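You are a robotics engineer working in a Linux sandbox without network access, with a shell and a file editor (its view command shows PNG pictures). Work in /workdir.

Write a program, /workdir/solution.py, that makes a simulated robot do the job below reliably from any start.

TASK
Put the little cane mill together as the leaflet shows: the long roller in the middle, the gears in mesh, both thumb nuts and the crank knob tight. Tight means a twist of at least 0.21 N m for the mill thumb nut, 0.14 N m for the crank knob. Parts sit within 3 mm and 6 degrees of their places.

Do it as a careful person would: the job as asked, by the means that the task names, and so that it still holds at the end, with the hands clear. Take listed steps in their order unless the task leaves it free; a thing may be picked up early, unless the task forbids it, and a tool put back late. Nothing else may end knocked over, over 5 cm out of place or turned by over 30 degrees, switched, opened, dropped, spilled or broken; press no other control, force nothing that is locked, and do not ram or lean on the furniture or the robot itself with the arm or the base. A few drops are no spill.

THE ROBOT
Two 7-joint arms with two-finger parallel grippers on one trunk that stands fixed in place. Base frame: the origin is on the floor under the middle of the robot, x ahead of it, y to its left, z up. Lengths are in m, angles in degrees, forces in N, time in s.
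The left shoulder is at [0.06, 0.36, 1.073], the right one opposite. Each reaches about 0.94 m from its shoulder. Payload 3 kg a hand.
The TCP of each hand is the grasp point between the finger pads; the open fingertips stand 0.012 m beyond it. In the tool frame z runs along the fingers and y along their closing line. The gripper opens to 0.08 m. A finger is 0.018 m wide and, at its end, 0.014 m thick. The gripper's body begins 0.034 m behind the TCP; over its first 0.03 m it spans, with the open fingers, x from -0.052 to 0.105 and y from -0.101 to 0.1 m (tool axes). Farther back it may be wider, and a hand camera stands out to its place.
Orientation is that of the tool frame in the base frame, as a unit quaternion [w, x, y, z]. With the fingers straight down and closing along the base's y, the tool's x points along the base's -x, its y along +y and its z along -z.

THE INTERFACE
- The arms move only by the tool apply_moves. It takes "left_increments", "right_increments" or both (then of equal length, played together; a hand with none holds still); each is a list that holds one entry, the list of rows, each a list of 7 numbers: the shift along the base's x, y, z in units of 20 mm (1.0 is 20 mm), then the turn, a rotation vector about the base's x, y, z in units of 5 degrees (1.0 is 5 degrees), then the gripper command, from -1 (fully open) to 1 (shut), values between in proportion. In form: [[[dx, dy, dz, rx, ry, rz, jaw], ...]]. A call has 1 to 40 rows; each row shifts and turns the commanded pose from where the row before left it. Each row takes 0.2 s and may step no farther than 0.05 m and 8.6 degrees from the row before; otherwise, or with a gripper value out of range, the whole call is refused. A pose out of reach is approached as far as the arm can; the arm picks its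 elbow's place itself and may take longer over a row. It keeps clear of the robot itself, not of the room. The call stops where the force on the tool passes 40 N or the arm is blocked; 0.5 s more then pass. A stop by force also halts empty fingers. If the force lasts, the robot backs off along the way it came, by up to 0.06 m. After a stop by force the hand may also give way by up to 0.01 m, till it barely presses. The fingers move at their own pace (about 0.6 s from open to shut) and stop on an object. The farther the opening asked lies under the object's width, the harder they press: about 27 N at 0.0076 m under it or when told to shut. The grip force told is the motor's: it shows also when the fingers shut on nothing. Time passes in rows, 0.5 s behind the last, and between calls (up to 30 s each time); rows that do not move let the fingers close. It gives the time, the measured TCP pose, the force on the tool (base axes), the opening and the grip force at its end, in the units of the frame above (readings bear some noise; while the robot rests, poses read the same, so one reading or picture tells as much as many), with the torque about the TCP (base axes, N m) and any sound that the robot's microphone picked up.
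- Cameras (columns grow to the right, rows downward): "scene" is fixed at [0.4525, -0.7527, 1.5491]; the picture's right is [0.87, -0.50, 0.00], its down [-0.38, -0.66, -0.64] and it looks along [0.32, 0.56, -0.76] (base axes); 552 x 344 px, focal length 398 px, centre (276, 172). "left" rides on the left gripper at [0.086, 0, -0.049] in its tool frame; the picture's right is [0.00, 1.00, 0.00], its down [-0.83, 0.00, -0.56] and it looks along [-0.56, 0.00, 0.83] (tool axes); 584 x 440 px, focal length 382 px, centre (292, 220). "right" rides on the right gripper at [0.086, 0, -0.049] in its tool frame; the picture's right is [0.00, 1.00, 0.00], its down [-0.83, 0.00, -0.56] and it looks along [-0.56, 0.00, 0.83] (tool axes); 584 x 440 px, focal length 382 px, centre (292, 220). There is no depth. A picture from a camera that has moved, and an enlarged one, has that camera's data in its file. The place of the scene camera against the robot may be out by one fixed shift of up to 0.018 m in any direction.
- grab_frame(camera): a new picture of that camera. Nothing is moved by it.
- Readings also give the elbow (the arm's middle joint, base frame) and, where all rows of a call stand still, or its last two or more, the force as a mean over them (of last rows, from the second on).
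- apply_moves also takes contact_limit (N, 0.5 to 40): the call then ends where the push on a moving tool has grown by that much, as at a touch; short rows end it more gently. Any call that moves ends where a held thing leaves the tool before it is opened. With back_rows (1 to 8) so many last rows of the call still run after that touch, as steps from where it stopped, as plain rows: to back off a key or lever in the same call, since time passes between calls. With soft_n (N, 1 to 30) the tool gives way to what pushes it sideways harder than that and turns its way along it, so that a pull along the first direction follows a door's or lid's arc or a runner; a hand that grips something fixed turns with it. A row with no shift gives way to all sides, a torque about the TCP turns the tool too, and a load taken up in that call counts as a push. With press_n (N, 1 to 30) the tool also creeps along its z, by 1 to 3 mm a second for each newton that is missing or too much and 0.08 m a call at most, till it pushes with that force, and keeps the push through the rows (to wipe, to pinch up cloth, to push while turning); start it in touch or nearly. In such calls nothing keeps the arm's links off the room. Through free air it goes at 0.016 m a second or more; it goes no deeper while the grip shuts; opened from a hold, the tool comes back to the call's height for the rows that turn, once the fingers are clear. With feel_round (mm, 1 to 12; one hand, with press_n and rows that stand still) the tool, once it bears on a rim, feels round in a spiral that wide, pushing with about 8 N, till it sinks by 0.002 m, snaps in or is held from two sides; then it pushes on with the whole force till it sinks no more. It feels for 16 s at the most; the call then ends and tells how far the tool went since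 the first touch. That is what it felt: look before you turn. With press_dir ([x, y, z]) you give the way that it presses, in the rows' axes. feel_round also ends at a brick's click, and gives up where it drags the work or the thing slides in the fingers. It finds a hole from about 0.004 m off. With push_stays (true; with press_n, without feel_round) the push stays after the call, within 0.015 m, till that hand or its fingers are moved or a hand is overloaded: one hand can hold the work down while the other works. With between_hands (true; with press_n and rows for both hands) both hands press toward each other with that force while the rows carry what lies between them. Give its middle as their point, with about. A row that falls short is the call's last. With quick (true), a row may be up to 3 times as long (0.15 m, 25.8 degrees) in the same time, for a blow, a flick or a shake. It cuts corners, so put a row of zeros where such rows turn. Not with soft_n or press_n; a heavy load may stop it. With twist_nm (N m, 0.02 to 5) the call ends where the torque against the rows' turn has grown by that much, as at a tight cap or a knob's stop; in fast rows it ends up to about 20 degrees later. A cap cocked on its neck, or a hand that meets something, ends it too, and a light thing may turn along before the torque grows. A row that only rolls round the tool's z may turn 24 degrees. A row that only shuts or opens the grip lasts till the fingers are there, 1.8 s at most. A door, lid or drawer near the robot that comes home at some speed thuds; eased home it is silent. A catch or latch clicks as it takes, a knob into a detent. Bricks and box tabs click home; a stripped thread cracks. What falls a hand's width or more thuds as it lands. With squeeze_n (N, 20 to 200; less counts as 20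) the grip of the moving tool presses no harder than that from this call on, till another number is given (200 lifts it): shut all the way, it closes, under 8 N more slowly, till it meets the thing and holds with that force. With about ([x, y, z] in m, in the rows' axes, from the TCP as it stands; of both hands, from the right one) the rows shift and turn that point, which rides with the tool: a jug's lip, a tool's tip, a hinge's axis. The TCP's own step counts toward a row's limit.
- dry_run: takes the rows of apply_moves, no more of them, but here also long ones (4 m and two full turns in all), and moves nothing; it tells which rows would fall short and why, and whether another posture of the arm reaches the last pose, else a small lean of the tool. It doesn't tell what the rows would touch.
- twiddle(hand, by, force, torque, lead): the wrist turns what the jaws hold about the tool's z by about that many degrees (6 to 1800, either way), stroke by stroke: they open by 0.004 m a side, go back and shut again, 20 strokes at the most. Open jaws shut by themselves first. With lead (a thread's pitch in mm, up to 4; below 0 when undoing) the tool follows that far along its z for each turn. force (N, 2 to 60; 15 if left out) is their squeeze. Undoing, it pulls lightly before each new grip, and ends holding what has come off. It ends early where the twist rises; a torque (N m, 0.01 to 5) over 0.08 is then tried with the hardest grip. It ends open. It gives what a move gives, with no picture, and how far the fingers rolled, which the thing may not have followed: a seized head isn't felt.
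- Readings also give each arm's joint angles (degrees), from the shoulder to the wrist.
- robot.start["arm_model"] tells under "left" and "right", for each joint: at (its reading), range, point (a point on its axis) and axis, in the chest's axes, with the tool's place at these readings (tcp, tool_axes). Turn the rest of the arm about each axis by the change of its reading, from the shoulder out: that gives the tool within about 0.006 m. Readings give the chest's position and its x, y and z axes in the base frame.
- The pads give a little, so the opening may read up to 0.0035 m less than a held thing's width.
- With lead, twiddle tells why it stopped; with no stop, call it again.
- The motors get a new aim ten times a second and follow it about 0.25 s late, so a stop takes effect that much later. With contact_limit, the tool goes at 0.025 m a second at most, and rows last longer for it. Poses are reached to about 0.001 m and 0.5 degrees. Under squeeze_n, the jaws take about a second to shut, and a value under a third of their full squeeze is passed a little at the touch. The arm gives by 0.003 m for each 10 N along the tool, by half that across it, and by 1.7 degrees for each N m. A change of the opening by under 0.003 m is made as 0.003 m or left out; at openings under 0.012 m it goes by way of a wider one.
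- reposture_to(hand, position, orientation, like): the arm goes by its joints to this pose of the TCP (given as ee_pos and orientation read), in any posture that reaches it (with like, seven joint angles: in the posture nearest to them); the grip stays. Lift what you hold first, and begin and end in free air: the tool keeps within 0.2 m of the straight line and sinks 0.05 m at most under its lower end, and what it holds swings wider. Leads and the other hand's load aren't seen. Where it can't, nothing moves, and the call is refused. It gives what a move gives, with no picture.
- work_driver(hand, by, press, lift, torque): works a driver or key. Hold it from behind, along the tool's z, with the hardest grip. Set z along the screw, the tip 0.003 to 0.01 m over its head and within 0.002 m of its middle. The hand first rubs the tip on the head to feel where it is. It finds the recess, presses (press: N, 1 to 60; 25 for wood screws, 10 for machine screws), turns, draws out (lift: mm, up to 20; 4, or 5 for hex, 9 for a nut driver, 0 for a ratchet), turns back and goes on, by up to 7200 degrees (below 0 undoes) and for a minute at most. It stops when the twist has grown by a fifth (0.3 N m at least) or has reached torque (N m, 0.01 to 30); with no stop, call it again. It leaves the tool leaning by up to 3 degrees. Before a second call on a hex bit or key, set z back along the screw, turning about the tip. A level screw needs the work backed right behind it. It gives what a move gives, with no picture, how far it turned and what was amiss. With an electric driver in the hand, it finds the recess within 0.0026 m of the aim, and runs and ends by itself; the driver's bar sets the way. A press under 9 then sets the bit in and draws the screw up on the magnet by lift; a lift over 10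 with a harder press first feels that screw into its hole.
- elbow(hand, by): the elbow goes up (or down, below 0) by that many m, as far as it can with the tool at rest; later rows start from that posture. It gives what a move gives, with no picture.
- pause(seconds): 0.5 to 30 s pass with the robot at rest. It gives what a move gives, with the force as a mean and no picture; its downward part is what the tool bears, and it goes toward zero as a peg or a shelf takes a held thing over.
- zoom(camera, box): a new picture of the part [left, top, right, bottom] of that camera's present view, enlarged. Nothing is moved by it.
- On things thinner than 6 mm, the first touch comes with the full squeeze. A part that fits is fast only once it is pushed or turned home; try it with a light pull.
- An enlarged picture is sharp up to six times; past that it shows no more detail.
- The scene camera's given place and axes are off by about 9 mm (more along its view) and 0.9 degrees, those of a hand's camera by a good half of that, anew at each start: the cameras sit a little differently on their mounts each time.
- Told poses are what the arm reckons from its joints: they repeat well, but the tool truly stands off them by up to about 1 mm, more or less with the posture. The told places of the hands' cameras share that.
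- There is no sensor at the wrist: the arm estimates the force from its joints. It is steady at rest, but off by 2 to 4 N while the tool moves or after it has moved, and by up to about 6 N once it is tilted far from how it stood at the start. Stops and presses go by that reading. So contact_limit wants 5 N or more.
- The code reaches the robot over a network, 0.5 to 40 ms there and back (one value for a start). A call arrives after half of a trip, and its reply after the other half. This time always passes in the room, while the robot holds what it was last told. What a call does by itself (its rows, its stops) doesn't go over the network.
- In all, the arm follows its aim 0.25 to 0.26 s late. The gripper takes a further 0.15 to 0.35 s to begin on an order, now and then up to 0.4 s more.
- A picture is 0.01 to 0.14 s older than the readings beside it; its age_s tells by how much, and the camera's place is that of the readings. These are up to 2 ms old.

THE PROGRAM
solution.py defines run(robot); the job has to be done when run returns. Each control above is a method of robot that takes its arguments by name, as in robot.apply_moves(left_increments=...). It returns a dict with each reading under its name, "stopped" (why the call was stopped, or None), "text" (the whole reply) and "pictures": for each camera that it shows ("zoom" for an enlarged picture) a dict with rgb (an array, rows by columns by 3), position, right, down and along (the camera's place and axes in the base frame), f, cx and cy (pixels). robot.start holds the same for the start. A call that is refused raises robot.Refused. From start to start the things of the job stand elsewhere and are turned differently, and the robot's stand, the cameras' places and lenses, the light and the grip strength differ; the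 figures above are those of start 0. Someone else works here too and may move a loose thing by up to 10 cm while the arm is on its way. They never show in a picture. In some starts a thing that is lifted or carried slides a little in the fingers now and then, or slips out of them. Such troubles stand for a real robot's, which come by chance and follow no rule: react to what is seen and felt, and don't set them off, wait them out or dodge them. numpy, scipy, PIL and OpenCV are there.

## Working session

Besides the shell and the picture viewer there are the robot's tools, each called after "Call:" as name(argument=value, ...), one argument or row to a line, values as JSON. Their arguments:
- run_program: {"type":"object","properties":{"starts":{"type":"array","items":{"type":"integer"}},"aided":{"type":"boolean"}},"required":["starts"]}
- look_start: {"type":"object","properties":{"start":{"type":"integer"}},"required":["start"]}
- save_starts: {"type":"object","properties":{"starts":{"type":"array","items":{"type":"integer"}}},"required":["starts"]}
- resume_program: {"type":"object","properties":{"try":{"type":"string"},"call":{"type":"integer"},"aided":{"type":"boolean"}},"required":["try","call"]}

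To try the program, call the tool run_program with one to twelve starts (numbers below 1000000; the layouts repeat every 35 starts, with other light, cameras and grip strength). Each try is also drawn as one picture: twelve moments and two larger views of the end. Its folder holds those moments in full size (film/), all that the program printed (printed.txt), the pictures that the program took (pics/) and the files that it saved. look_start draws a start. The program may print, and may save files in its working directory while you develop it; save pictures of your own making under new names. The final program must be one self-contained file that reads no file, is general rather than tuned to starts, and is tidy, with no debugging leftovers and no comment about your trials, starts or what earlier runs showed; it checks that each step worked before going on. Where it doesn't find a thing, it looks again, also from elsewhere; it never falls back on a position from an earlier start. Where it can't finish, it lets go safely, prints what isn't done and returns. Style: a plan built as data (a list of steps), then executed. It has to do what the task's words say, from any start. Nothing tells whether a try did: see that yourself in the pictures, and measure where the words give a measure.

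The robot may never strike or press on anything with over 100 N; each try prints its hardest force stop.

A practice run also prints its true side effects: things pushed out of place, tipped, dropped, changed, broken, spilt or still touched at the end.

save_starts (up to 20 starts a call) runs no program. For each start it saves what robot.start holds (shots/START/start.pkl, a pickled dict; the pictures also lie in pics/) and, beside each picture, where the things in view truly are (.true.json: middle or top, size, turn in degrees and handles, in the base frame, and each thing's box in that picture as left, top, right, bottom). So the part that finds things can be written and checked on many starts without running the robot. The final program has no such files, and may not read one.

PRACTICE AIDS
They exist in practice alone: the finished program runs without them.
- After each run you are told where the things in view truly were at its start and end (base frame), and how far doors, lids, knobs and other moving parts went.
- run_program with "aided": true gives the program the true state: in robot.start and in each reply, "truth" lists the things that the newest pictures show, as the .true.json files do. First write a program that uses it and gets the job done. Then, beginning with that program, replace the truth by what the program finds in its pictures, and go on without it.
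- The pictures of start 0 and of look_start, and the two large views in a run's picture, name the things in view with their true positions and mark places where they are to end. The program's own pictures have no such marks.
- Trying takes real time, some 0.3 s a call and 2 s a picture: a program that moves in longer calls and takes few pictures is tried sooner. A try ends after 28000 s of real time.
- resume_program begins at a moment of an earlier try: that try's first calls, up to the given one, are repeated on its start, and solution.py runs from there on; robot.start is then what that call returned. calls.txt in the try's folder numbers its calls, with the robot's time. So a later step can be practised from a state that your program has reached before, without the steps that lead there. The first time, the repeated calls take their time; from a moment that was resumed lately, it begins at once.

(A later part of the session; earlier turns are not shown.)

```bash
cd /workdir && wc -l src/*.py && cat src/gz_strays.py && cat offl.py t.py drops.py
```

```text
   86 src/a_head.py
  177 src/b_shapes.py
  378 src/c_vision.py
  242 src/d_hand.py
  235 src/e_bench.py
  132 src/f_tow.py
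  123 src/g_handling.py
  233 src/gz_strays.py
  356 src/h_steps.py
   91 src/p_plan.py
 2053 total
# ---------------------------------------------------------------- parts that have gone astray

ANY_YAW = tuple(range(0, 360, 15))
HOLDS = {  # where a part can be gripped however it lies: its width, the x and z there (mm), and the hand's yaws
    BUSH: [(26, 0, 14, ANY_YAW)], NUT: [(30, 0, 8, ANY_YAW)], KNOB: [(28, 0, 8, ANY_YAW)],
    GEAR: [(47.3, 0, 7, tuple(range(15, 360, 30)))], SPACER: [(20, 0, 76, ANY_YAW)],
    SHORT_ROLLER: [(40, 0, 75, ANY_YAW)], LONG_ROLLER: [(40, 0, 75, ANY_YAW)],
    PLATE: [(40, x, 5, (0, 180)) for x in (-20, 20)],
    CRANK: [(21, 74, 42, ANY_YAW), (16, 40, 11, (0, 180))]}
RIGHTS_ITSELF = {BUSH: 22, NUT: 22, KNOB: 22, GEAR: 22, PLATE: 10, CRANK: 8}  # from this lean, when let go
STANDS = {SHORT_ROLLER: 0.016, LONG_ROLLER: 0.016, SPACER: 0.04, PLATE: 0.008, CRANK: 0.008}  # the depth of their stands
TILE = 0.06  # the side of the squares in which the table is searched
SURE = 5.5  # the evidence at which a search ends


def ranked(views, seeds, known, reach, least):
    """The seeds fitted to these views, each with its evidence, the likeliest first.

    Those of which a view shows less than the least share are left out.
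    """
    found = []
    for seed in seeds:
        thing = settle_freely(views[-1], seed, known, reach, views[:-1])[0]
        eased = [settle(view, thing, (0.5, 0.5, 0.5, 0.7, 0.7, 0.7), others=known)[0] for view in views]
        shares, counts = np.transpose([view.evidence(one, known) for view, one in zip(views, eased)])
        if shares.min() > least and thing.hull[:, 2].min() > TABLE - 0.02 / len(views) ** 2 and not any(
                separation(thing, other) < 0.008 for other in known if other.shape is thing.shape):
            found.append(((shares - 0.55) @ np.sqrt(counts), thing))
    return sorted(found, key=first, reverse=True)


def second_view(bench, hand, thing, before, known):
    """An enlarged picture of the part from another side than before."""
    def worth(pose):
        camera = hand.camera_at(pose)
        change = np.linalg.norm(unit(camera.eye - thing.middle) - unit(before.eye - thing.middle))
        return len(camera.visible([thing], known)) * min(change, 0.6) * (1 - pose[2, 2] * 3) * (hand.strain(pose) < 0.8)

    poses = [hand.facing(thing.middle, yaw, tilt, 0.28) for yaw in range(-120, 121, 30) for tilt in (-20, -8, 8, 24)]
    bench.hover(hand, max(poses, key=worth))
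    return hand.look(thing.hull, margin=0.015)


def confirm(bench, hand, view, seeds):
    """The parts that the seeds turn out to be when seen enlarged from two sides, each with its evidence."""
    known, leads, found = bench.mill + bench.loose, [], []
    seeds = [seed for seed in seeds if view.shows(seed.middle, 10)]
    for _, thing in ranked([view], seeds[:12], known, 0.7, 0.7 * CONVINCING):
        if len(leads) < 3 and all(separation(thing, lead) > 0.025 for lead, _, _ in leads):
            close = hand.look(thing.hull, margin=0.01)
            rivals = [seed for seed in seeds if separation(thing, seed) < 0.015][:5]
            leads.append((thing, close, ranked([close], [thing, *rivals], known, 1.0, 0.85 * CONVINCING)[:3]))
    for _, close, rivals in leads:
        if rivals and all(evidence < SURE for evidence, _ in found):
            second = second_view(bench, hand, rivals[0][1], close, known)
            found += ranked([close, second], [thing for _, thing in rivals], known, 0.7, CONVINCING)[:1]
    return found


def search(bench, shape, hints=()):
    """Looks for a part that is not accounted for, first where it was last seen, then all over the table."""
    around = bench.last_seen[:2]
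    grid = sorted(itertools.product((0.64, 0.86), np.arange(-0.7, 0.6, 0.21)), key=lambda spot: np.linalg.norm(around - spot))
    stations = [(around + (ahead, 0), yaw) for ahead, yaw in ((0.02, 0), (0.06, 70), (0.06, -70))] + [(spot, 0) for spot in grid]
    floor = np.array(list(itertools.product(np.arange(TABLE_EDGE, 1.05, TILE), np.arange(-0.85, 0.8, TILE), [TRAY + 0.004])))
    decks = [part for part in bench.mill if part.shape is PLATE]
    spots = np.vstack([floor, *[apply(deck.pose, [x * MM, 0, 0.018]) for deck in decks for x in range(-120, 121, 60)]])
    found = []
    for (x, y), yaw in stations:
        hand = min(bench.hands.values(), key=lambda one: abs(one.shoulder[1] - y) + (9 if one.held else 0))
        hand.jaws(WIDEST)
        view, known = bench.view_of(hand, (min(x, 0.9), y, TRAY), 0.33, yaw), bench.mill + bench.loose
        standing = [thing for thing, _ in candidates(view, shape, LEVELS.get(shape, TRAY), most=10)
                    if not any(overlap(thing, other) for other in known)]
        near = spots[view.shows(spots, -15) & (np.linalg.norm(spots - view.eye, axis=1) < 0.5)]
        seeds = standing[:2] + [Thing(shape, pose) for pose in hints] + strays(view, shape, near, known, TILE)
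        found += confirm(bench, hand, view, seeds)
        if any(evidence > SURE for evidence, _ in found):
            break
    thing = max(found, key=first, default=(0, None))[1]
    return Thing(shape, upright(thing.pose)) if thing and lean_of(thing.pose) < 3.5 else thing


def find_the_fallen(bench):
    """Searches for the parts that the survey did not find standing, so that the hands keep clear of them."""
    for name, stock in STOCK.items():
        for shape in filter(bench.misses, stock):
            bench.last_seen = bench.trays[name].mean(0)
            thing = search(bench, shape)
            bench.loose += [thing] if thing else []


def is_handy(bench, hand, thing):
    """Whether the part stands upright, off the mill, where this hand can take it in its usual way."""
    if lean_of(thing.pose) > 9 or thing.hull[:, 2].min() > TRAY + 0.02 or \
            (np.abs(apply(inverse(bench.base), thing.middle)[:2]) < (0.12, 0.055)).all():
        return False
    grip, here = GRIPS[thing.shape], nearby(bench.obstacles(but=thing), thing.pose)
    return any(awkwardness(hand, pose @ tool, grip.width * MM + 2 * GAP, here) < 10
               for tool in grip.poses() for pose in turns(thing.pose, thing.shape.period))


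def clears_floor(tool, width, floor):
    """Whether the fingers stay off that level, and the rest of the hand off the trays' rims."""
    return apply(tool, corners(finger_boxes(width)))[:, 2].min() > floor + 0.0005 and \
        apply(tool, corners(HAND_BOXES))[:, 2].min() > TRAY + 0.011


def any_holds(thing):
    """The widths, and the tool's poses in the part's frame, at which it can be gripped as it lies."""
    floor = thing.hull[:, 2].min()
    for width, x, z, yaws in HOLDS[thing.shape]:
        for yaw, tilt in itertools.product(yaws, range(-180, 180, 6)):
            axes = tool_axes(yaw, tilt)
            _, closing, pointing = (thing.pose[:3, :3] @ axes)[2]
            for back in (0, 0.004, 0.008) if pointing < -0.64 and abs(closing) < (0.14 if yaws is ANY_YAW else 0.45) else ():
                tool = frame(np.array([x, 0, z]) * MM - back * axes[:, 2], axes)
                if clears_floor(thing.pose @ tool, width * MM + 2 * GAP, floor) and clearance(tool, None, thing.shape.hull) > 0.002:
                    yield width * MM, tool
                    break


def setting_down(shape, tool, width, lying):
    """The penalties and the part's poses, at yaw 0 on a floor at 0, in which the tool can set it down."""
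    for tilt in range(-60, 61, 3):
        pose = frame(rotation=tool_axes(0, tilt) @ tool[:3, :3].T)
        pose = shifted(pose, -apply(pose, shape.hull)[:, 2].min() * UP)
        lean, most = lean_of(pose), RIGHTS_ITSELF.get(shape, 0)
        if clears_floor(shifted(pose @ tool, TRAY * UP), width + 2 * GAP, TRAY):
            if lean < most:
                yield lean / most + abs(tilt) / 90, pose
            elif lean < 9:
                level = shifted(upright(pose), -pose[2, 3] * UP)
                yield lean / 9, level
            elif lying and abs(lean - 90) < 20:
                yield 6 + abs(lean - 90) / 20, pose


def next_holds(shape, pose):
    """The widths and the tool's poses, in the part's frame, by which a part that rests like this is taken next."""
    if lean_of(pose) < 45:
        return [(GRIPS[shape].width * MM, turned @ tool) for tool in GRIPS[shape].poses() for turned in turns(np.eye(4), shape.period)]
    return [(width, tool) for width, tool in any_holds(Thing(shape, shifted(pose, TRAY * UP)))
            if any(setting_down(shape, tool, width, lying=False))]


def free_places(bench, shape, pose, but):
    """The penalties, poses and stands' depths at which a part can rest like this: on a tray or beside one."""
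    vacant = [home for home in bench.homes if not any(overlap(home, thing) for thing in bench.loose if thing is not but)]
    for home in vacant:
        if home.shape is shape and shape in STANDS and lean_of(pose) < 0.1:
            yield from ((0, seat, STANDS[shape]) for seat in turns(home.pose, shape.period if shape in (PLATE, CRANK) else 0))
    if shape in ROLLERS and lean_of(pose) < 45:
        return
    stands = [home.hull[home.hull[:, 2] < TRAY + 0.025] for home in bench.homes if home.shape in STANDS]
    clutter = cKDTree(np.vstack([bench.obstacles(but), *stands]))
    spots = [(0.5 * (home.shape is not shape), (*home.pose[:2, 3], TRAY)) for home in vacant if home.shape not in STANDS]
    for outline, x, gap in itertools.product(bench.trays.values(), (0.63, 0.68, 0.73, 0.78), (0.04, 0.08)):
        spots += [(1, (x, y, TABLE)) for y in (outline[:, 1].min() - gap, outline[:, 1].max() + gap)]
    centred = shifted(pose, -apply(pose, shape.middle) * [1, 1, 0])
    for (penalty, spot), yaw in itertools.product(spots, range(0, 360, 30)):
        seat = flat(*spot, yaw) @ centred
        hull = apply(seat, shape.hull[::5])
        inside = np.max([[cv2.pointPolygonTest(outline, point[:2], True) for point in hull] for outline in bench.trays.values()], 0)
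        level = inside.min() > 0.01 if spot[2] == TRAY else -0.13 < inside.min() and inside.max() < -0.012
        if level and hull[:, 0].min() > TABLE_EDGE + 0.025 and clutter.query(hull)[0].min() > 0.01:
            yield penalty, seat, 0.0


def resting_place(bench, hand, shape, tool, width, pose, but=None):
    """The cost, the pose and the stand's depth of the best place for a part that is set down like this.

    From 10 on, the part could not be taken again from there.
    """
    others, holds, places = bench.obstacles(but), next_holds(shape, pose), []
    for penalty, seat, depth in free_places(bench, shape, pose, but):
        cost = awkwardness(hand, seat @ tool, width + 2 * GAP, nearby(others, seat))
        places += [(penalty + cost + bench.whim(), seat, depth)] if cost < 10 else []
    places.sort(key=first)
    standing = lean_of(pose) < 45
    takers = [one for one in bench.hands.values() if shape in STOCK[one.name] or not standing]
    for cost, seat, depth in places[:40]:
        rest, here = upright(seat) if standing else seat, nearby(others, seat)
        if any(awkwardness(taker, rest @ hold, span + 2 * GAP, here) < 1.3 for span, hold in holds for taker in takers):
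            return min(cost, 9), seat, depth
    return (10, *places[0][1:]) if places else (99, None, 0)


def set_down(bench, hand, seat, depth):
    """Carries the load to that pose, in a stand of that depth or on a tray, and lets go."""
    hover = shifted(seat, (depth + HOVER) * UP)
    bench.travel(hand, hover @ inverse(hand.held.pose))
    if depth and gauge(hand, bench.loose):
        hand.home_in(hover @ inverse(hand.held.pose), pace=0.005, spin=3)
    (feed if depth else lower)(hand, seat, depth + 0.004)
    release(bench, hand)


def put_away(bench, hand):
    """Sets down what the hand holds, as it holds it."""
    shape, tool = hand.held.shape, inverse(hand.held.pose)
    ways = sorted(setting_down(shape, tool, hand.width, True), key=first)[:3]
    _, seat, depth = min((resting_place(bench, hand, shape, tool, hand.width, pose) for _, pose in ways),
                            key=first, default=(99, None, 0))
    if seat is None:
        raise Trouble(f'there is no place for the {shape.name}')
    set_down(bench, hand, seat, depth)


def set_right(bench, thing):
    """Moves the part to a free place: upright if one grip allows that, else on its side."""
    shape, here = thing.shape, nearby(bench.obstacles(but=thing), thing.pose)
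    options = []
    for width, tool in any_holds(thing):
        for penalty, pose in sorted(setting_down(shape, tool, width, True), key=first)[:1]:
            for hand in bench.hands.values():
                cost = awkwardness(hand, thing.pose @ tool, width + 2 * GAP, here) + bench.whim()
                if cost < 10:
                    options.append((cost + penalty + 1 + (thing.pose @ tool)[2, 2] + (shape not in STOCK[hand.name]),
                                    hand, width, tool, pose))
    for _, hand, width, tool, pose in sorted(options, key=first)[:40]:
        cost, seat, depth = resting_place(bench, hand, shape, tool, width, pose, thing)
        if cost < 10:
            bench.park(bench.other(hand))
            poses = [thing.pose @ tool, seat @ tool]
            if hand.can_reach(*[shifted(pose, height * UP) for pose in poses for height in (0.12, 0, 0.12)]):
                take(bench, hand, thing, tool, width)
                return set_down(bench, hand, seat, depth)
    bench.loose.remove(thing)
    bench.last_seen = thing.middle
    raise Trouble(f'the {shape.name} lies where no hand can set it right')


exec(open('dbg.py').read())
import types
src=open('z_dev.py').read()
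st=pickle.load(open('runs/042_start20/start.pkl','rb'))
class R:
    start=st; Refused=KeyError
d=pickle.load(open('runs/042_start20/s09.pkl','rb')); b=Bench(R)
T=lambda t:Thing(SH[t[0]],t[1])
b.trays,b.base=d['trays'],d['base']; b.loose=[T(t) for t in d['loose'] if t[0]!='long roller']; b.homes=[T(t) for t in d['homes']]; b.fitted=[T(t) for t in d['fitted']]
Hand.can_reach=lambda s,*a:True; Bench.park=lambda s,h:None
def take(bench,hand,thing,tool,width): print(' take',hand.name,ps(thing.pose),'tilt %.0f'%(180-lean_of(thing.pose@tool))); bench.loose.remove(thing)
def set_down(bench,hand,seat,depth): print(' set',ps(seat),Thing(SHAPE,seat).middle,depth); bench.loose.append(Thing(SHAPE,seat))

def lay(shape,x,y,yaw,pitch,z=TABLE):
    p=frame(rotation=turn('z',yaw)@turn('y',pitch)); return Thing(shape,shifted(p,np.array([x,y,z])-[*apply(p,shape.middle)[:2],apply(p,shape.hull)[:,2].min()]))
exec(open('offl.py').read())
for a in ((LONG_ROLLER,.821,.025,-62,90),(LONG_ROLLER,.8,.03,150,90),(BUSH,.8,.05,0,180),(BUSH,.82,.04,70,90),(NUT,.6,-.15,0,180),(GEAR,.82,0,0,180),(KNOB,.8,-.13,0,180)):
    t=lay(*a); H=list(any_holds(t)); here=nearby(b.obstacles(),t.pose)
    sd=[min(setting_down(t.shape,tool,w,True),key=first,default=(None,))[0] for w,tool in H]
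    aw=[min(awkwardness(h,t.pose@tool,w+2*GAP,here) for h in b.hands.values()) for w,tool in H]
    print(t.shape.name,a[1:],len(H))
    by=collections.defaultdict(list)
    for (w,tool),s,x in zip(H,sd,aw): by[round(180-lean_of(t.pose@tool)),None if s is None else round(s,1)].append(round(x,1))
    print('   ',{k:min(v) for k,v in sorted(by.items(),key=lambda kv:kv[0][0])})
# dev only: the jaws are opened on purpose during a carry, to practise the recovery
GROUPS=[(4,5,6,13,14,15),(7,8,9),(10,11,12),(16,18,20,21,22),(23,24)]; P_DROP=0.6
_DROP={}; _co=carry_out
def carry_out(b,step):
    if not _DROP:
        r=np.random.default_rng(_zlib.crc32(b.robot.start['pictures']['scene']['rgb'].tobytes()))
        _DROP['at']={int(r.choice(g)):(r.uniform(0,1) if r.random()<.75 else 0.) for g in GROUPS if r.random()<P_DROP}; log('DROPS',_DROP['at'])
    _DROP['now']=_DROP['at'].pop(PLAN.index(step),None) if step in PLAN else None
    return _co(b,step)
_hi=Hand.home_in
def _home(s,*w,**k):
    st=[f.name for f in _tb.extract_stack()]
    if s.held and _DROP.get('now') is not None and st[-3:-1]==['__call__','travel']:
        poses=[s.aim]
        for p in w:
            if not np.allclose(poses[-1],p,atol=1e-5): poses+=s.stations(poses[-1],p,.04,8)
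        n=int(_DROP['now']*len(poses)); _DROP['now']=None
        s.play(poses[1:n+1]); lost=s.load; s.held=None; log('DROP',lost.shape.name,ps(lost.pose)); s.jaws(s.width+.006); s.jaws(0.001); raise Slip(lost)
    return _hi(s,*w,**k)
Hand.home_in=_home
```

```bash
cd /workdir && cat src/g_handling.py src/p_plan.py
```

```text
# ---------------------------------------------------------------- taking and placing

@dataclass
class Grip:
    """How a part is held: its width there, how high over its foot the fingertips end (mm),
    the hand's yaws and tilts to choose from, and how far along the part the hand sits (mm)."""
    width: float
    tips: float
    yaws: tuple = (0,)
    tilts: tuple = (0, 10, 20, 30)
    along: float = 0

    def poses(self):
        """The tool's poses in the part's frame."""
        for yaw, tilt in itertools.product(self.yaws, self.tilts):
            height = self.tips + 12 * np.cos(np.radians(tilt)) + 9 * abs(np.sin(np.radians(tilt)))
            yield frame(np.array([self.along, 0, height]) * MM, tool_axes(yaw, tilt))


GRIPS = {
    BUSH: Grip(26, 11.5), SHORT_ROLLER: Grip(9.8, 107, tilts=(0, 12, 18, 24, 30)),
    LONG_ROLLER: Grip(9.8, 110, tilts=(0, 12, 18, 24, 30)), SPACER: Grip(20, 80),
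    PLATE: Grip(40, 2.5, tilts=(0,), along=32), NUT: Grip(30, 3, tilts=(0,)),
    GEAR: Grip(47.3, 4, yaws=(15, 45, 75), tilts=(0, 10)), CRANK: Grip(24, 3, yaws=(0, -10, 10), tilts=(0, 10, 20)),
    KNOB: Grip(28, 7.5, tilts=(0,))}
GAP = 0.006  # between each open finger and the part
HOVER = 0.01  # between a carried part and what it goes onto


def turns(pose, period):
    """The poses in which a part with this period looks the same."""
    return [pose @ flat(0, 0, 0, yaw) for yaw in np.arange(0, 360, period or 15)]


def awkwardness(hand, tool, width, obstacles):
    """How little the hand would like to come down to this pose: 0 is easy, from 10 on it can't be done."""
    strain = max(hand.strain(tool), hand.strain(shifted(tool, 0.1 * UP)) - 0.1)
    if strain > 0.95:
        return 20 + strain
    room = min(clearance(shifted(tool, height * UP), width, obstacles) for height in (0, 0.025, 0.06))
    twist = abs(hand.swing_and_yaw(tool)[1] - hand.middle_yaw(tool) + WRIST_MIDDLE * hand.side)
    return strain ** 2 + twist / 300 + 3 * max(0.0, 1 - room / 0.008) ** 2 + (10 if room < 0.0005 else 0)


def nearby(points, pose, radius=0.17):
    return points[np.linalg.norm(points[:, :2] - pose[:2, 3], axis=1) < radius]


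def take(bench, hand, thing, tool, width):
    """Picks the part up with the tool at this pose in the part's frame, where it is that wide."""
    shape = thing.shape
    hand.jaws(width + 2 * GAP)
    hover = shifted(thing.pose @ tool, 0.04 * UP)
    bench.travel(hand, shifted(hover, max(0.0, thing.hull[:, 2].max() + 0.02 - hover[2, 3]) * UP))
    bench.loose.remove(thing)
    bench.last_seen = thing.middle
    view, others = hand.look(thing.hull), bench.mill + bench.loose
    seen, share = settle_alike(view, thing, (3, 3, 1.5, 0, 0, 4), (5, 5, 2, 0, 0, 6 if shape.period else 0), others)
    if share < 0.85:
        tipped, tipped_share = settle_freely(view, seen, others, 0.6)
        if tipped_share > max(share + 0.1, 0.7) and separation(seen, tipped) < 0.008:
            seen, share = tipped, tipped_share
    if share < CONVINCING:
        raise Trouble(f'the {shape.name} is no longer where it was')
    goal = seen.pose @ tool
    hand.home_in(shifted(goal, 0.022 * UP))
    if hand.go(goal, pace=0.005, contact_limit=9) and hand.position[2] > goal[2, 3] + 0.002:
        raise Trouble(f'the fingers met something beside the {shape.name}')
    hand.jaws(0)
    if not -0.0045 < hand.width - width < 0.0015:
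        raise Trouble(f'the fingers did not close on the {shape.name}')
    hand.hold(seen)
    hand.rise(0.03, pace=0.008)


def gauge(hand, others):
    """Measures how the part sits in the fingers. Returns whether the picture showed that."""
    load = hand.load
    sideways = unit(np.cross(hand.pose[:3, 1], load.pose[:3, 2]))
    pivot = frame(hand.position, np.column_stack([sideways, np.cross(load.pose[:3, 2], sideways), load.pose[:3, 2]]))
    view = hand.look(load.hull)
    fits = [fit(view, [load], pivot, (2, 1, 2, 0.5, 2, 2), span, others) for span in ((1.5, 1, 1.5, 0, 2, 0), (8, 0, 8, 0, 15, 0))]
    motion, share = fits[int(fits[1][1] > fits[0][1] + 0.05)]
    if share > CONVINCING:
        hand.held = Thing(load.shape, inverse(hand.pose) @ motion @ load.pose)
    return share > CONVINCING


def lower(hand, seat, entry, until=-0.005):
    """Lowers the load from just over the entry till it bears. Returns how much it stays short of its seat."""
    goal = seat @ inverse(hand.held.pose)
    for limit in (9, 13):
        poses = [hand.aim]
        for height, pace in ((entry - 0.004, 0.002), (0.004, 0.004), (-0.005, 0.0015)):
            height = max(height, until)
            if goal[2, 3] + height < poses[-1][2, 3] - 1e-4:
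                poses += hand.stations(poses[-1], frame((*hand.aim[:2, 3], goal[2, 3] + height), hand.aim[:3, :3]), pace, 8)
        hand.play(poses[1:], contact_limit=limit)
        short = hand.position[2] - goal[2, 3]
        if not max(until, 0) + 0.003 < short < entry - 0.004:
            break
    return short


def feed(hand, seat, entry, until=-0.005):
    """Lowers the load, feeling round wherever it stops on a rim. Returns whether it came down far enough."""
    for feelings in range(4):
        short = lower(hand, seat, entry, until)
        if short < max(until, 0) + 0.003 or feelings == 3:
            break
        height = hand.position[2]
        hand.feel_round()
        if hand.position[2] > height - 0.001:
            return False
    return -0.0035 < short < max(until, 0) + 0.003


def release(bench, hand):
    bench.last_seen = hand.load.middle
    hand.let_go(hand.width + 1.5 * GAP)
    hand.rise(0.045, pace=0.015)


# ---------------------------------------------------------------- the plan

@dataclass
class Chore:
    """A step that is one action on the whole bench."""
    name: str
    action: object

    def __call__(self, bench):
        self.action(bench)


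def get_to_know(name):
    def action(bench):
        hand = bench.hands[name]
        bench.find_tray(hand)
        bench.calibrate(hand)
        bench.survey(hand)
    return action


OUTER, STUDS = (-PITCH, PITCH), (-STUD, STUD)
PLAN = [
    Chore('look over the left tray', get_to_know('left')),
    Chore('look over the right tray', get_to_know('right')),
    Chore('draw the base within reach', draw_base_near),
    Chore('look for what has fallen over', find_the_fallen),
    *[Fit('left', BUSH, x, 20, 10, BASE, (11, 30)) for x in HOLES],
    *[Fit('left', SHORT_ROLLER, x, 22, 16, BUSH, (10, 38), OFFSET_YAWS) for x in OUTER],
    Fit('left', LONG_ROLLER, 0, 22, 16, BUSH, (10, 38), SQUARE_YAWS),
    *[Fit('right', SPACER, x, 18, 120, BASE, (3, 138)) for x in STUDS],
    Fit('right', PLATE, 0, 110, 61, BASE, (STUD, 138), (0, 180)),
    *[Fit('left', BUSH, x, 110, 36, PLATE, (11, 120)) for x in OUTER],
    Fit('left', BUSH, 0, 110, 61, PLATE, (11, 120)),
    *[step for x in STUDS for step in (Fit('right', NUT, x, 128, 10, BASE, (3, 138)),
                                       Tighten('right', NUT, x, 120, pitch=1.25, twist=0.21))],
    FitInMesh('left', GEAR, -PITCH, 128, 18, SHORT_ROLLER, (5, 145)),
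    FitInMesh('left', GEAR, 0, 128, 43, LONG_ROLLER, (5, 157)),
    FitInMesh('left', GEAR, PITCH, 128, 18, SHORT_ROLLER, (5, 145)),
    FitOnSquare('right', CRANK, 0, 142, 29, LONG_ROLLER, (5, 157)),
    Fit('right', KNOB, 0, 162, 8, LONG_ROLLER, (2, 170)),
    TightenOnCrank('right', KNOB, 0, 157, pitch=1.0, twist=0.14),
]
ATTEMPTS = 7


# ---------------------------------------------------------------- carrying it out

def free_hands(bench):
    """Backs both hands off from whatever they were at, and sets down what they hold."""
    for hand in bench.hands.values():
        if not hand.held:
            hand.let_go(hand.width + 2 * GAP)
        hand.go(shifted(hand.aim, max(0.0, min(0.06, 1.0 - hand.position[2])) * UP), pace=0.01)
    for hand in bench.hands.values():
        if hand.held:
            put_away(bench, hand)


def carry_out(bench, step):
    """Tries the step till it works, with the bench put in order after each setback. Returns whether it did."""
    for bench.setbacks in range(ATTEMPTS):
        try:
            if bench.setbacks:
                free_hands(bench)
                if bench.base is not None:
                    bench.find_base(bench.hands['right'])
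            step(bench)
            return True
        except (Trouble, ValueError, bench.robot.Refused) as trouble:
            print(f'{step.name}: {trouble}')
            if isinstance(trouble, Slip):
                bench.last_seen = trouble.place
    return False


def withdraw(bench):
    free_hands(bench)
    for hand in bench.hands.values():
        bench.park(hand)


def run(robot):
    bench = Bench(robot)
    to_do = list(PLAN)
    while to_do and carry_out(bench, to_do[0]):
        to_do.pop(0)
    last = Chore('take the hands clear', withdraw)
    if not carry_out(bench, last):
        to_do.append(last)
    print('Not done: ' + '; '.join(step.name for step in to_do) if to_do else 'The mill is put together.')
```

```bash
cd /workdir && cat src/h_steps.py
```

```text
# ---------------------------------------------------------------- the kinds of step

OFFSET_YAWS, SQUARE_YAWS = tuple(range(15, 360, 30)), (0, 90, 180, 270)


@dataclass
class Fit:
    """One part goes to its seat, x along the row and level over the table (mm).

    entry is the height over the seat at which it first meets the mill, onto the shape that it meets,
    mark the radius and the level of what it meets on that, and yaws the turns at which it may sit.
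    """
    hand: str
    shape: Shape
    x: float
    level: float
    entry: float
    onto: Shape
    mark: tuple
    yaws: tuple = tuple(range(0, 360, 15))

    @property
    def name(self):
        return f'fit the {self.shape.name} at {self.x:+} mm, {self.level} mm up'

    def seat(self, bench, yaw=0):
        return bench.base @ flat(self.x * MM, 0, self.level * MM, yaw)

    def choices(self, bench):
        return self.yaws

    def hover(self, seat):
        return shifted(seat, (self.entry * MM + HOVER) * UP)

    def marked(self, bench):
        return apply(bench.base, ring(self.mark[0], self.mark[1] + 0.5, self.x)[:, :3])

    def receiver(self, bench):
        """The fitted part that this one goes onto; None for the base."""
        return None if self.onto is BASE else bench.fitted_at([self.onto], 0 if self.onto is PLATE else self.x)

    def is_seated(self, bench, thing):
        off = inverse(self.seat(bench)) @ thing.pose
        return np.abs(off[:3, 3]).max() < 0.0035 and lean_of(off) < 6

    def note_seated(self, bench, pose):
        bench.fitted.append(Thing(self.shape, flat(self.x * MM, 0, self.level * MM, yaw_of(inverse(bench.base) @ pose))))

    def gather(self, bench, hand):
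        """Finds the parts of this shape that have gone astray and sets them right. Returns whether one sits in the seat."""
        for _ in range(6):
            if bench.misses(self.shape):
                hints = [shifted(self.seat(bench, yaw), share * self.entry * MM * UP)
                         for yaw in self.choices(bench)[:3 if self.shape.period else 1] for share in (0, 0.5, 1)]
                thing = search(bench, self.shape, hints)
                if thing and self.is_seated(bench, thing):
                    self.note_seated(bench, thing.pose)
                    return True
                bench.loose += [thing] if thing else []
            astray = [thing for thing in bench.known(self.shape) if not is_handy(bench, hand, thing)]
            if not astray:
                break
            set_right(bench, astray[0])
        return False

    def choose(self, bench, hand):
        """The part to take, the tool's pose on it and the yaw at which to seat it."""
        grip, mill = GRIPS[self.shape], bench.mill
        width = grip.width * MM + 2 * GAP
        there = nearby(bench.obstacles(), self.seat(bench))
        things = [thing for thing in bench.known(self.shape) if is_handy(bench, hand, thing)]

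        def cost_of_seating(tool, yaw):
            seat = self.seat(bench, yaw)
            cost = awkwardness(hand, seat @ tool, width - GAP, there) + bench.whim()
            if cost < 10:
                camera = hand.camera_at(self.hover(seat) @ tool)
                for weight, points in ((6, Thing(self.shape, self.hover(seat)).top), (2, self.marked(bench))):
                    cost += weight * (1 - camera.unhidden(points, mill).mean())
            return cost

        options = []
        for tool in grip.poses():
            seating, yaw = min((cost_of_seating(tool, yaw), yaw) for yaw in self.choices(bench))
            for thing in things:
                here = nearby(bench.obstacles(but=thing), thing.pose)
                options += [(seating + awkwardness(hand, pose @ tool, width, here) + 6 * (1 + tool[2, 2]) + bench.whim(),
                             thing, pose, tool, yaw) for pose in turns(thing.pose, self.shape.period)]
        if not options:
            raise Trouble(f'no {self.shape.name} is to be had')
        _, thing, thing.pose, tool, yaw = min(options, key=first)
        return thing, tool, yaw

    def sight(self, bench, hand, yaw):
        """Measures the mill from where the hand will bring the part. Returns the seat."""
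        spot = np.array([self.x, 0, self.mark[1]])
        if bench.refit(hand.look(), (4, 4, 3, 0, 0, 1), spot) < 0.6 * CONVINCING:
            raise Trouble('the mill is not where it was')
        return self.sight_closely(bench, hand, yaw) if self.mark[0] < STUD else self.seat(bench, yaw)

    def sight_closely(self, bench, hand, yaw):
        part, mark = self.receiver(bench), self.marked(bench)
        view = hand.look(mark, margin=0.012)
        motion, share = fit(view, [bench.placed(part) if part else bench.mill[0]], view.facing(mark.mean(0)),
                            (1, 1, 0.1, 0, 0, 0), (2, 2, 0, 0, 0, 0), bench.rest_of_mill(part), grain=0.3)
        return motion @ self.seat(bench, yaw) if share > 0.8 * CONVINCING else self.seat(bench, yaw)

    def insert(self, bench, hand, seat):
        return feed(hand, seat, self.entry * MM)

    def check(self, bench, hand, seat):
        thing = Thing(self.shape, seat)
        seen, share = settle(hand.look(thing.hull), thing, (2, 2, 2, 1, 1, 3), (2, 2, 3, 0, 0, 0), bench.mill)
        if share < CONVINCING or np.abs(seen.top - thing.top).mean(0).max() > 0.0035:
            raise Trouble(f'the {self.shape.name} is not seen in its seat')

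    def __call__(self, bench):
        hand, width = bench.hands[self.hand], GRIPS[self.shape].width * MM
        if self.gather(bench, hand):
            return
        thing, tool, yaw = self.choose(bench, hand)
        hand.jaws(width + 2 * GAP)
        bench.travel(hand, self.hover(self.seat(bench, yaw)) @ tool)
        seat = self.sight(bench, hand, yaw)
        take(bench, hand, thing, tool, width)
        for _ in range(3):
            bench.travel(hand, self.hover(seat) @ inverse(hand.held.pose))
            if not gauge(hand, bench.mill):
                raise Trouble(f'the {self.shape.name} does not sit well in the fingers')
            hand.home_in(self.hover(seat) @ inverse(hand.held.pose), pace=0.005, spin=3)
            if self.insert(bench, hand, seat):
                break
        else:
            raise Trouble(f'the {self.shape.name} does not go in')
        seat = flat(*seat[:3, 3], yaw_of(hand.load.pose))
        release(bench, hand)
        self.check(bench, hand, seat)
        self.note_seated(bench, seat)


@dataclass
class FitOnSquare(Fit):
    """The part goes onto a roller's square as that stands."""

    def choices(self, bench):
        return yaw_of(self.receiver(bench).pose) + np.array(SQUARE_YAWS)

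    def sight_closely(self, bench, hand, yaw):
        part, seat = self.receiver(bench), self.seat(bench, yaw)
        roller = bench.placed(part)
        view = hand.look(roller.hull[roller.hull[:, 2] > seat[2, 3] - 0.005])
        seen, share = settle_turned(view, roller, (1, 1, 0.5, 0, 0, 10), bench.rest_of_mill(part), 15)
        if share < CONVINCING:
            raise Trouble("the roller's square is not to be seen")
        bench.correct(part, seen)
        return flat(*seen.pose[:2, 3], seat[2, 3], yaw_of(seat) + wrap(yaw_of(seen.pose) - yaw_of(seat), 90))


@dataclass
class FitInMesh(FitOnSquare):
    """The gears go on in the order of x. Each is turned into mesh with the last one, and then drawn back
    as far as the roller's play goes, to leave room for the next."""

    def partners(self, bench):
        return [part for part in bench.fitted if part.shape is GEAR][-1:]

    def sight_closely(self, bench, hand, yaw):
        for part in self.partners(bench):
            gear = bench.placed(part)
            seen, share = settle(hand.look(gear.hull), gear, (1, 1, 0.5, 0, 0, 5), (1.5, 1.5, 0, 0, 0, 15),
                                 bench.rest_of_mill(part), 0.4)
            if share > CONVINCING:
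                bench.correct(part, seen)
        return super().sight_closely(bench, hand, yaw)

    def miss(self, bench, seat):
        """By how much a gear in this seat has to be turned to give the teeth most room."""
        other = bench.placed(self.partners(bench)[0]).pose
        bearing = np.degrees(np.arctan2(*(seat - other)[1::-1, 3]))
        return wrap(2 * bearing + 15 - yaw_of(other) - yaw_of(seat), 30)

    def mesh(self, bench, hand, seat):
        """Lowers the gear that is started on its square, turned and drawn aside in several ways till it goes down."""
        if not feed(hand, seat, self.entry * MM, GEAR.height - 0.001):
            return False
        miss, entry = self.miss(bench, seat), GEAR.height + 0.001
        for away, extra in ((1, 0), (0, 0), (1.6, 0), (0.7, 3), (0.7, -3), (1.4, 5), (1.4, -5)):
            aside = shifted(seat, away * MM * bench.base[:3, 0])
            beyond, wanted = (aside @ flat(0, 0, entry, yaw) @ inverse(hand.held.pose)
                              for yaw in (miss + extra + np.clip(miss, -5, 5), miss + extra))
            hand.go(frame((*hand.aim[:2, 3], wanted[2, 3]), hand.aim[:3, :3]), beyond, wanted, pace=0.004, spin=3)
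            if abs(lower(hand, seat, entry)) < 0.0035:
                return True
        raise Trouble('the gear does not go into mesh')

    def insert(self, bench, hand, seat):
        if not (self.mesh(bench, hand, seat) if self.partners(bench) else super().insert(bench, hand, seat)):
            return False
        if self.x < PITCH:
            hand.go(shifted(hand.pose, np.array([0, 0, 0.3 * MM]) - 1.5 * MM * bench.base[:3, 0]), pace=0.001)
        bench.correct(self.receiver(bench), hand.load)
        return True


@dataclass
class Tighten:
    """The part that rests on its thread is screwed down to its level (mm) with that pitch, and tightened (N m)."""
    hand: str
    shape: Shape
    x: float
    level: float
    pitch: float
    twist: float
    lift = 3.5

    @property
    def name(self):
        return f'tighten the {self.shape.name} at {self.x:+} mm'

    @property
    def opening(self):
        return GRIPS[self.shape].width * MM + 0.008

    def grip_point(self, place, level):
        return np.array([*place[:2], TABLE + level + (GRIPS[self.shape].tips + 12) * MM])

    def locate(self, bench, hand, yaw):
        """Looks at the part from just above. Returns where it is to be gripped once it is down, and how far that is."""
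        part = bench.fitted_at([self.shape], self.x)
        thing = bench.placed(part)
        hand.jaws(self.opening)
        bench.travel(hand, frame(self.grip_point(thing.pose[:3, 3], part.pose[2, 3] + 0.03), tool_axes(yaw)), margin=0.008)
        seen, share = settle(hand.look(thing.hull), thing, (1.5, 1.5, 3, 0, 0, 0), (4, 4, 9, 0, 0, 0), grain=0.4)
        if share < CONVINCING:
            raise Trouble(f'the {self.shape.name} is not on its thread')
        part.pose[2, 3] = max(seen.pose[2, 3] - TABLE, self.level * MM)
        return self.grip_point(seen.pose[:3, 3], self.level * MM), seen.pose[2, 3] - TABLE - self.level * MM

    def free_yaw(self, bench, hand):
        """The yaw about which the hand has most room to turn at the part."""
        spot = self.grip_point(apply(bench.base, [self.x * MM, 0, 0]), self.level * MM)
        obstacles = nearby(bench.obstacles(), frame(spot))
        obstacles = obstacles[obstacles[:, 2] > spot[2] + 0.01]
        middle = hand.middle_yaw(frame(spot, FINGERS_DOWN))
        return max(middle + np.arange(-90, 91, 10), key=lambda yaw: -abs(yaw - middle) * 1e-5 + min(
            clearance(frame(spot, tool_axes(yaw + extra)), None, obstacles) for extra in range(-30, 31, 10)))

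    def run_down(self, bench, hand):
        """Spins the part with a light grip till it sinks no more, held high so that the hand clears its neighbours."""
        before = np.inf
        for _ in range(9):
            spot, height = self.locate(bench, hand, self.free_yaw(bench, hand))
            if height < 0.002 and before - height < 0.0005:
                return
            hand.home_in(frame(spot + (max(height, 0) + self.lift * MM) * UP, hand.aim[:3, :3]), pace=0.008)
            stopped = hand.twiddle(np.clip((height / MM + 1) / self.pitch * 360, 400, 900), self.pitch)
            hand.rise(0.02)
            if stopped and height < 0.004:
                return
            before = height
        raise Trouble(f'the {self.shape.name} does not run down its thread')

    def stroke(self, hand, spot, start, end, spin):
        """Grips the part hard at one yaw, turns it to the other and lets go. Returns the twist that it bore there."""
        if hand.roll_to(start):
            raise Trouble(f'the hand met something beside the {self.shape.name}')
        hand.home_in(frame(spot, tool_axes(start)), pace=0.008)
        hand.jaws(0)
        if hand.width < self.opening - 0.014:
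            raise Trouble(f'the fingers did not close on the {self.shape.name}')
        hand.roll_to(end, spin)
        loaded = hand.torque[2]
        hand.jaws(self.opening)
        return loaded - hand.torque[2]

    def pull_tight(self, hand, spot, yaw):
        """Strokes so short that the pads' give bounds the twist, six to a rib of the knurling.

        The twist peaks once a rib and one reading may be well off, so the best two in a row count, as a mean over
        the ribs. Returns False if the part still runs free.
        """
        twists = []
        for rib in range(5):
            for end in yaw + np.arange(8, -22, -5):
                length = 4 + 48 * self.twist * min(1.0, 25 / hand.strength) ** 0.5
                twists.append(self.stroke(hand, spot, end + length, end, spin=2))
            if np.mean(twists[-6:]) < 0.04:
                return False
            around = np.reshape(twists, (-1, 6))[-3:].mean(0)
            peak = (around + np.roll(around, 1)).max() / 2
            if rib and peak > self.twist * (1.6, 1.3, 1.0, 0.85)[rib - 1]:
                return True
        raise Trouble(f'the {self.shape.name} does not get tight')

    def tighten(self, bench, hand):
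        yaw = self.free_yaw(bench, hand)
        tight = self.pull_tight(hand, self.locate(bench, hand, yaw)[0], yaw)
        hand.rise(0.05)
        return tight

    def __call__(self, bench):
        hand = bench.hands[self.hand]
        for _ in range(4):
            self.run_down(bench, hand)
            if self.tighten(bench, hand):
                return
        raise Trouble(f'the {self.shape.name} does not come to bear')


@dataclass
class TightenOnCrank(Tighten):
    """The crank would turn along, so it is brought round to that heading, where the other hand stands in its way."""
    heading: float = 120
    lift = 1

    def see_crank(self, bench, hand):
        part = bench.fitted_at([CRANK], 0)
        crank = bench.placed(part)
        view = bench.view_of(hand, crank.pose[:3, 3], 0.3)
        seen, share = settle_turned(view, crank, (2, 2, 1, 0, 0, 4), bench.rest_of_mill(part), 8)
        if share < 0.8 * CONVINCING:
            raise Trouble('the crank is not to be seen')
        bench.correct(part, seen)
        return seen.pose

    def bring_round(self, bench, hand):
        """Turns the crank by its knob till it points near the heading. Returns its pose."""
        for _ in range(12):
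            crank = self.see_crank(bench, hand)
            ahead = (yaw_of(crank) - self.heading + 25) % 360 - 25
            if ahead < 25:
                return crank
            yaw = self.free_yaw(bench, hand)
            spot, _ = self.locate(bench, hand, yaw)
            for _ in range(2):
                self.stroke(hand, spot, yaw + ahead / 4, yaw - ahead / 4, spin=8)
            hand.rise(0.05)
        raise Trouble('the crank does not come round')

    def tighten(self, bench, hand):
        helper = bench.other(hand)
        crank = self.bring_round(bench, hand)
        spot, _ = self.locate(bench, hand, yaw_of(crank))
        stop = frame(apply(crank, np.array([74, 0, 45]) * MM), tool_axes(yaw_of(crank) - 180, 55))
        before = stop @ frame(-0.09 * UP)
        helper.jaws(0.036)
        helper.move(before)
        if helper.go(stop, pace=0.005, contact_limit=8):
            raise Trouble("the fingers met the crank's handle")
        tight = self.pull_tight(hand, spot, hand.swing_and_yaw(hand.aim)[1])
        helper.jaws(0.05)
        helper.move(before, pace=0.015)
        hand.rise(0.05)
        return tight
```

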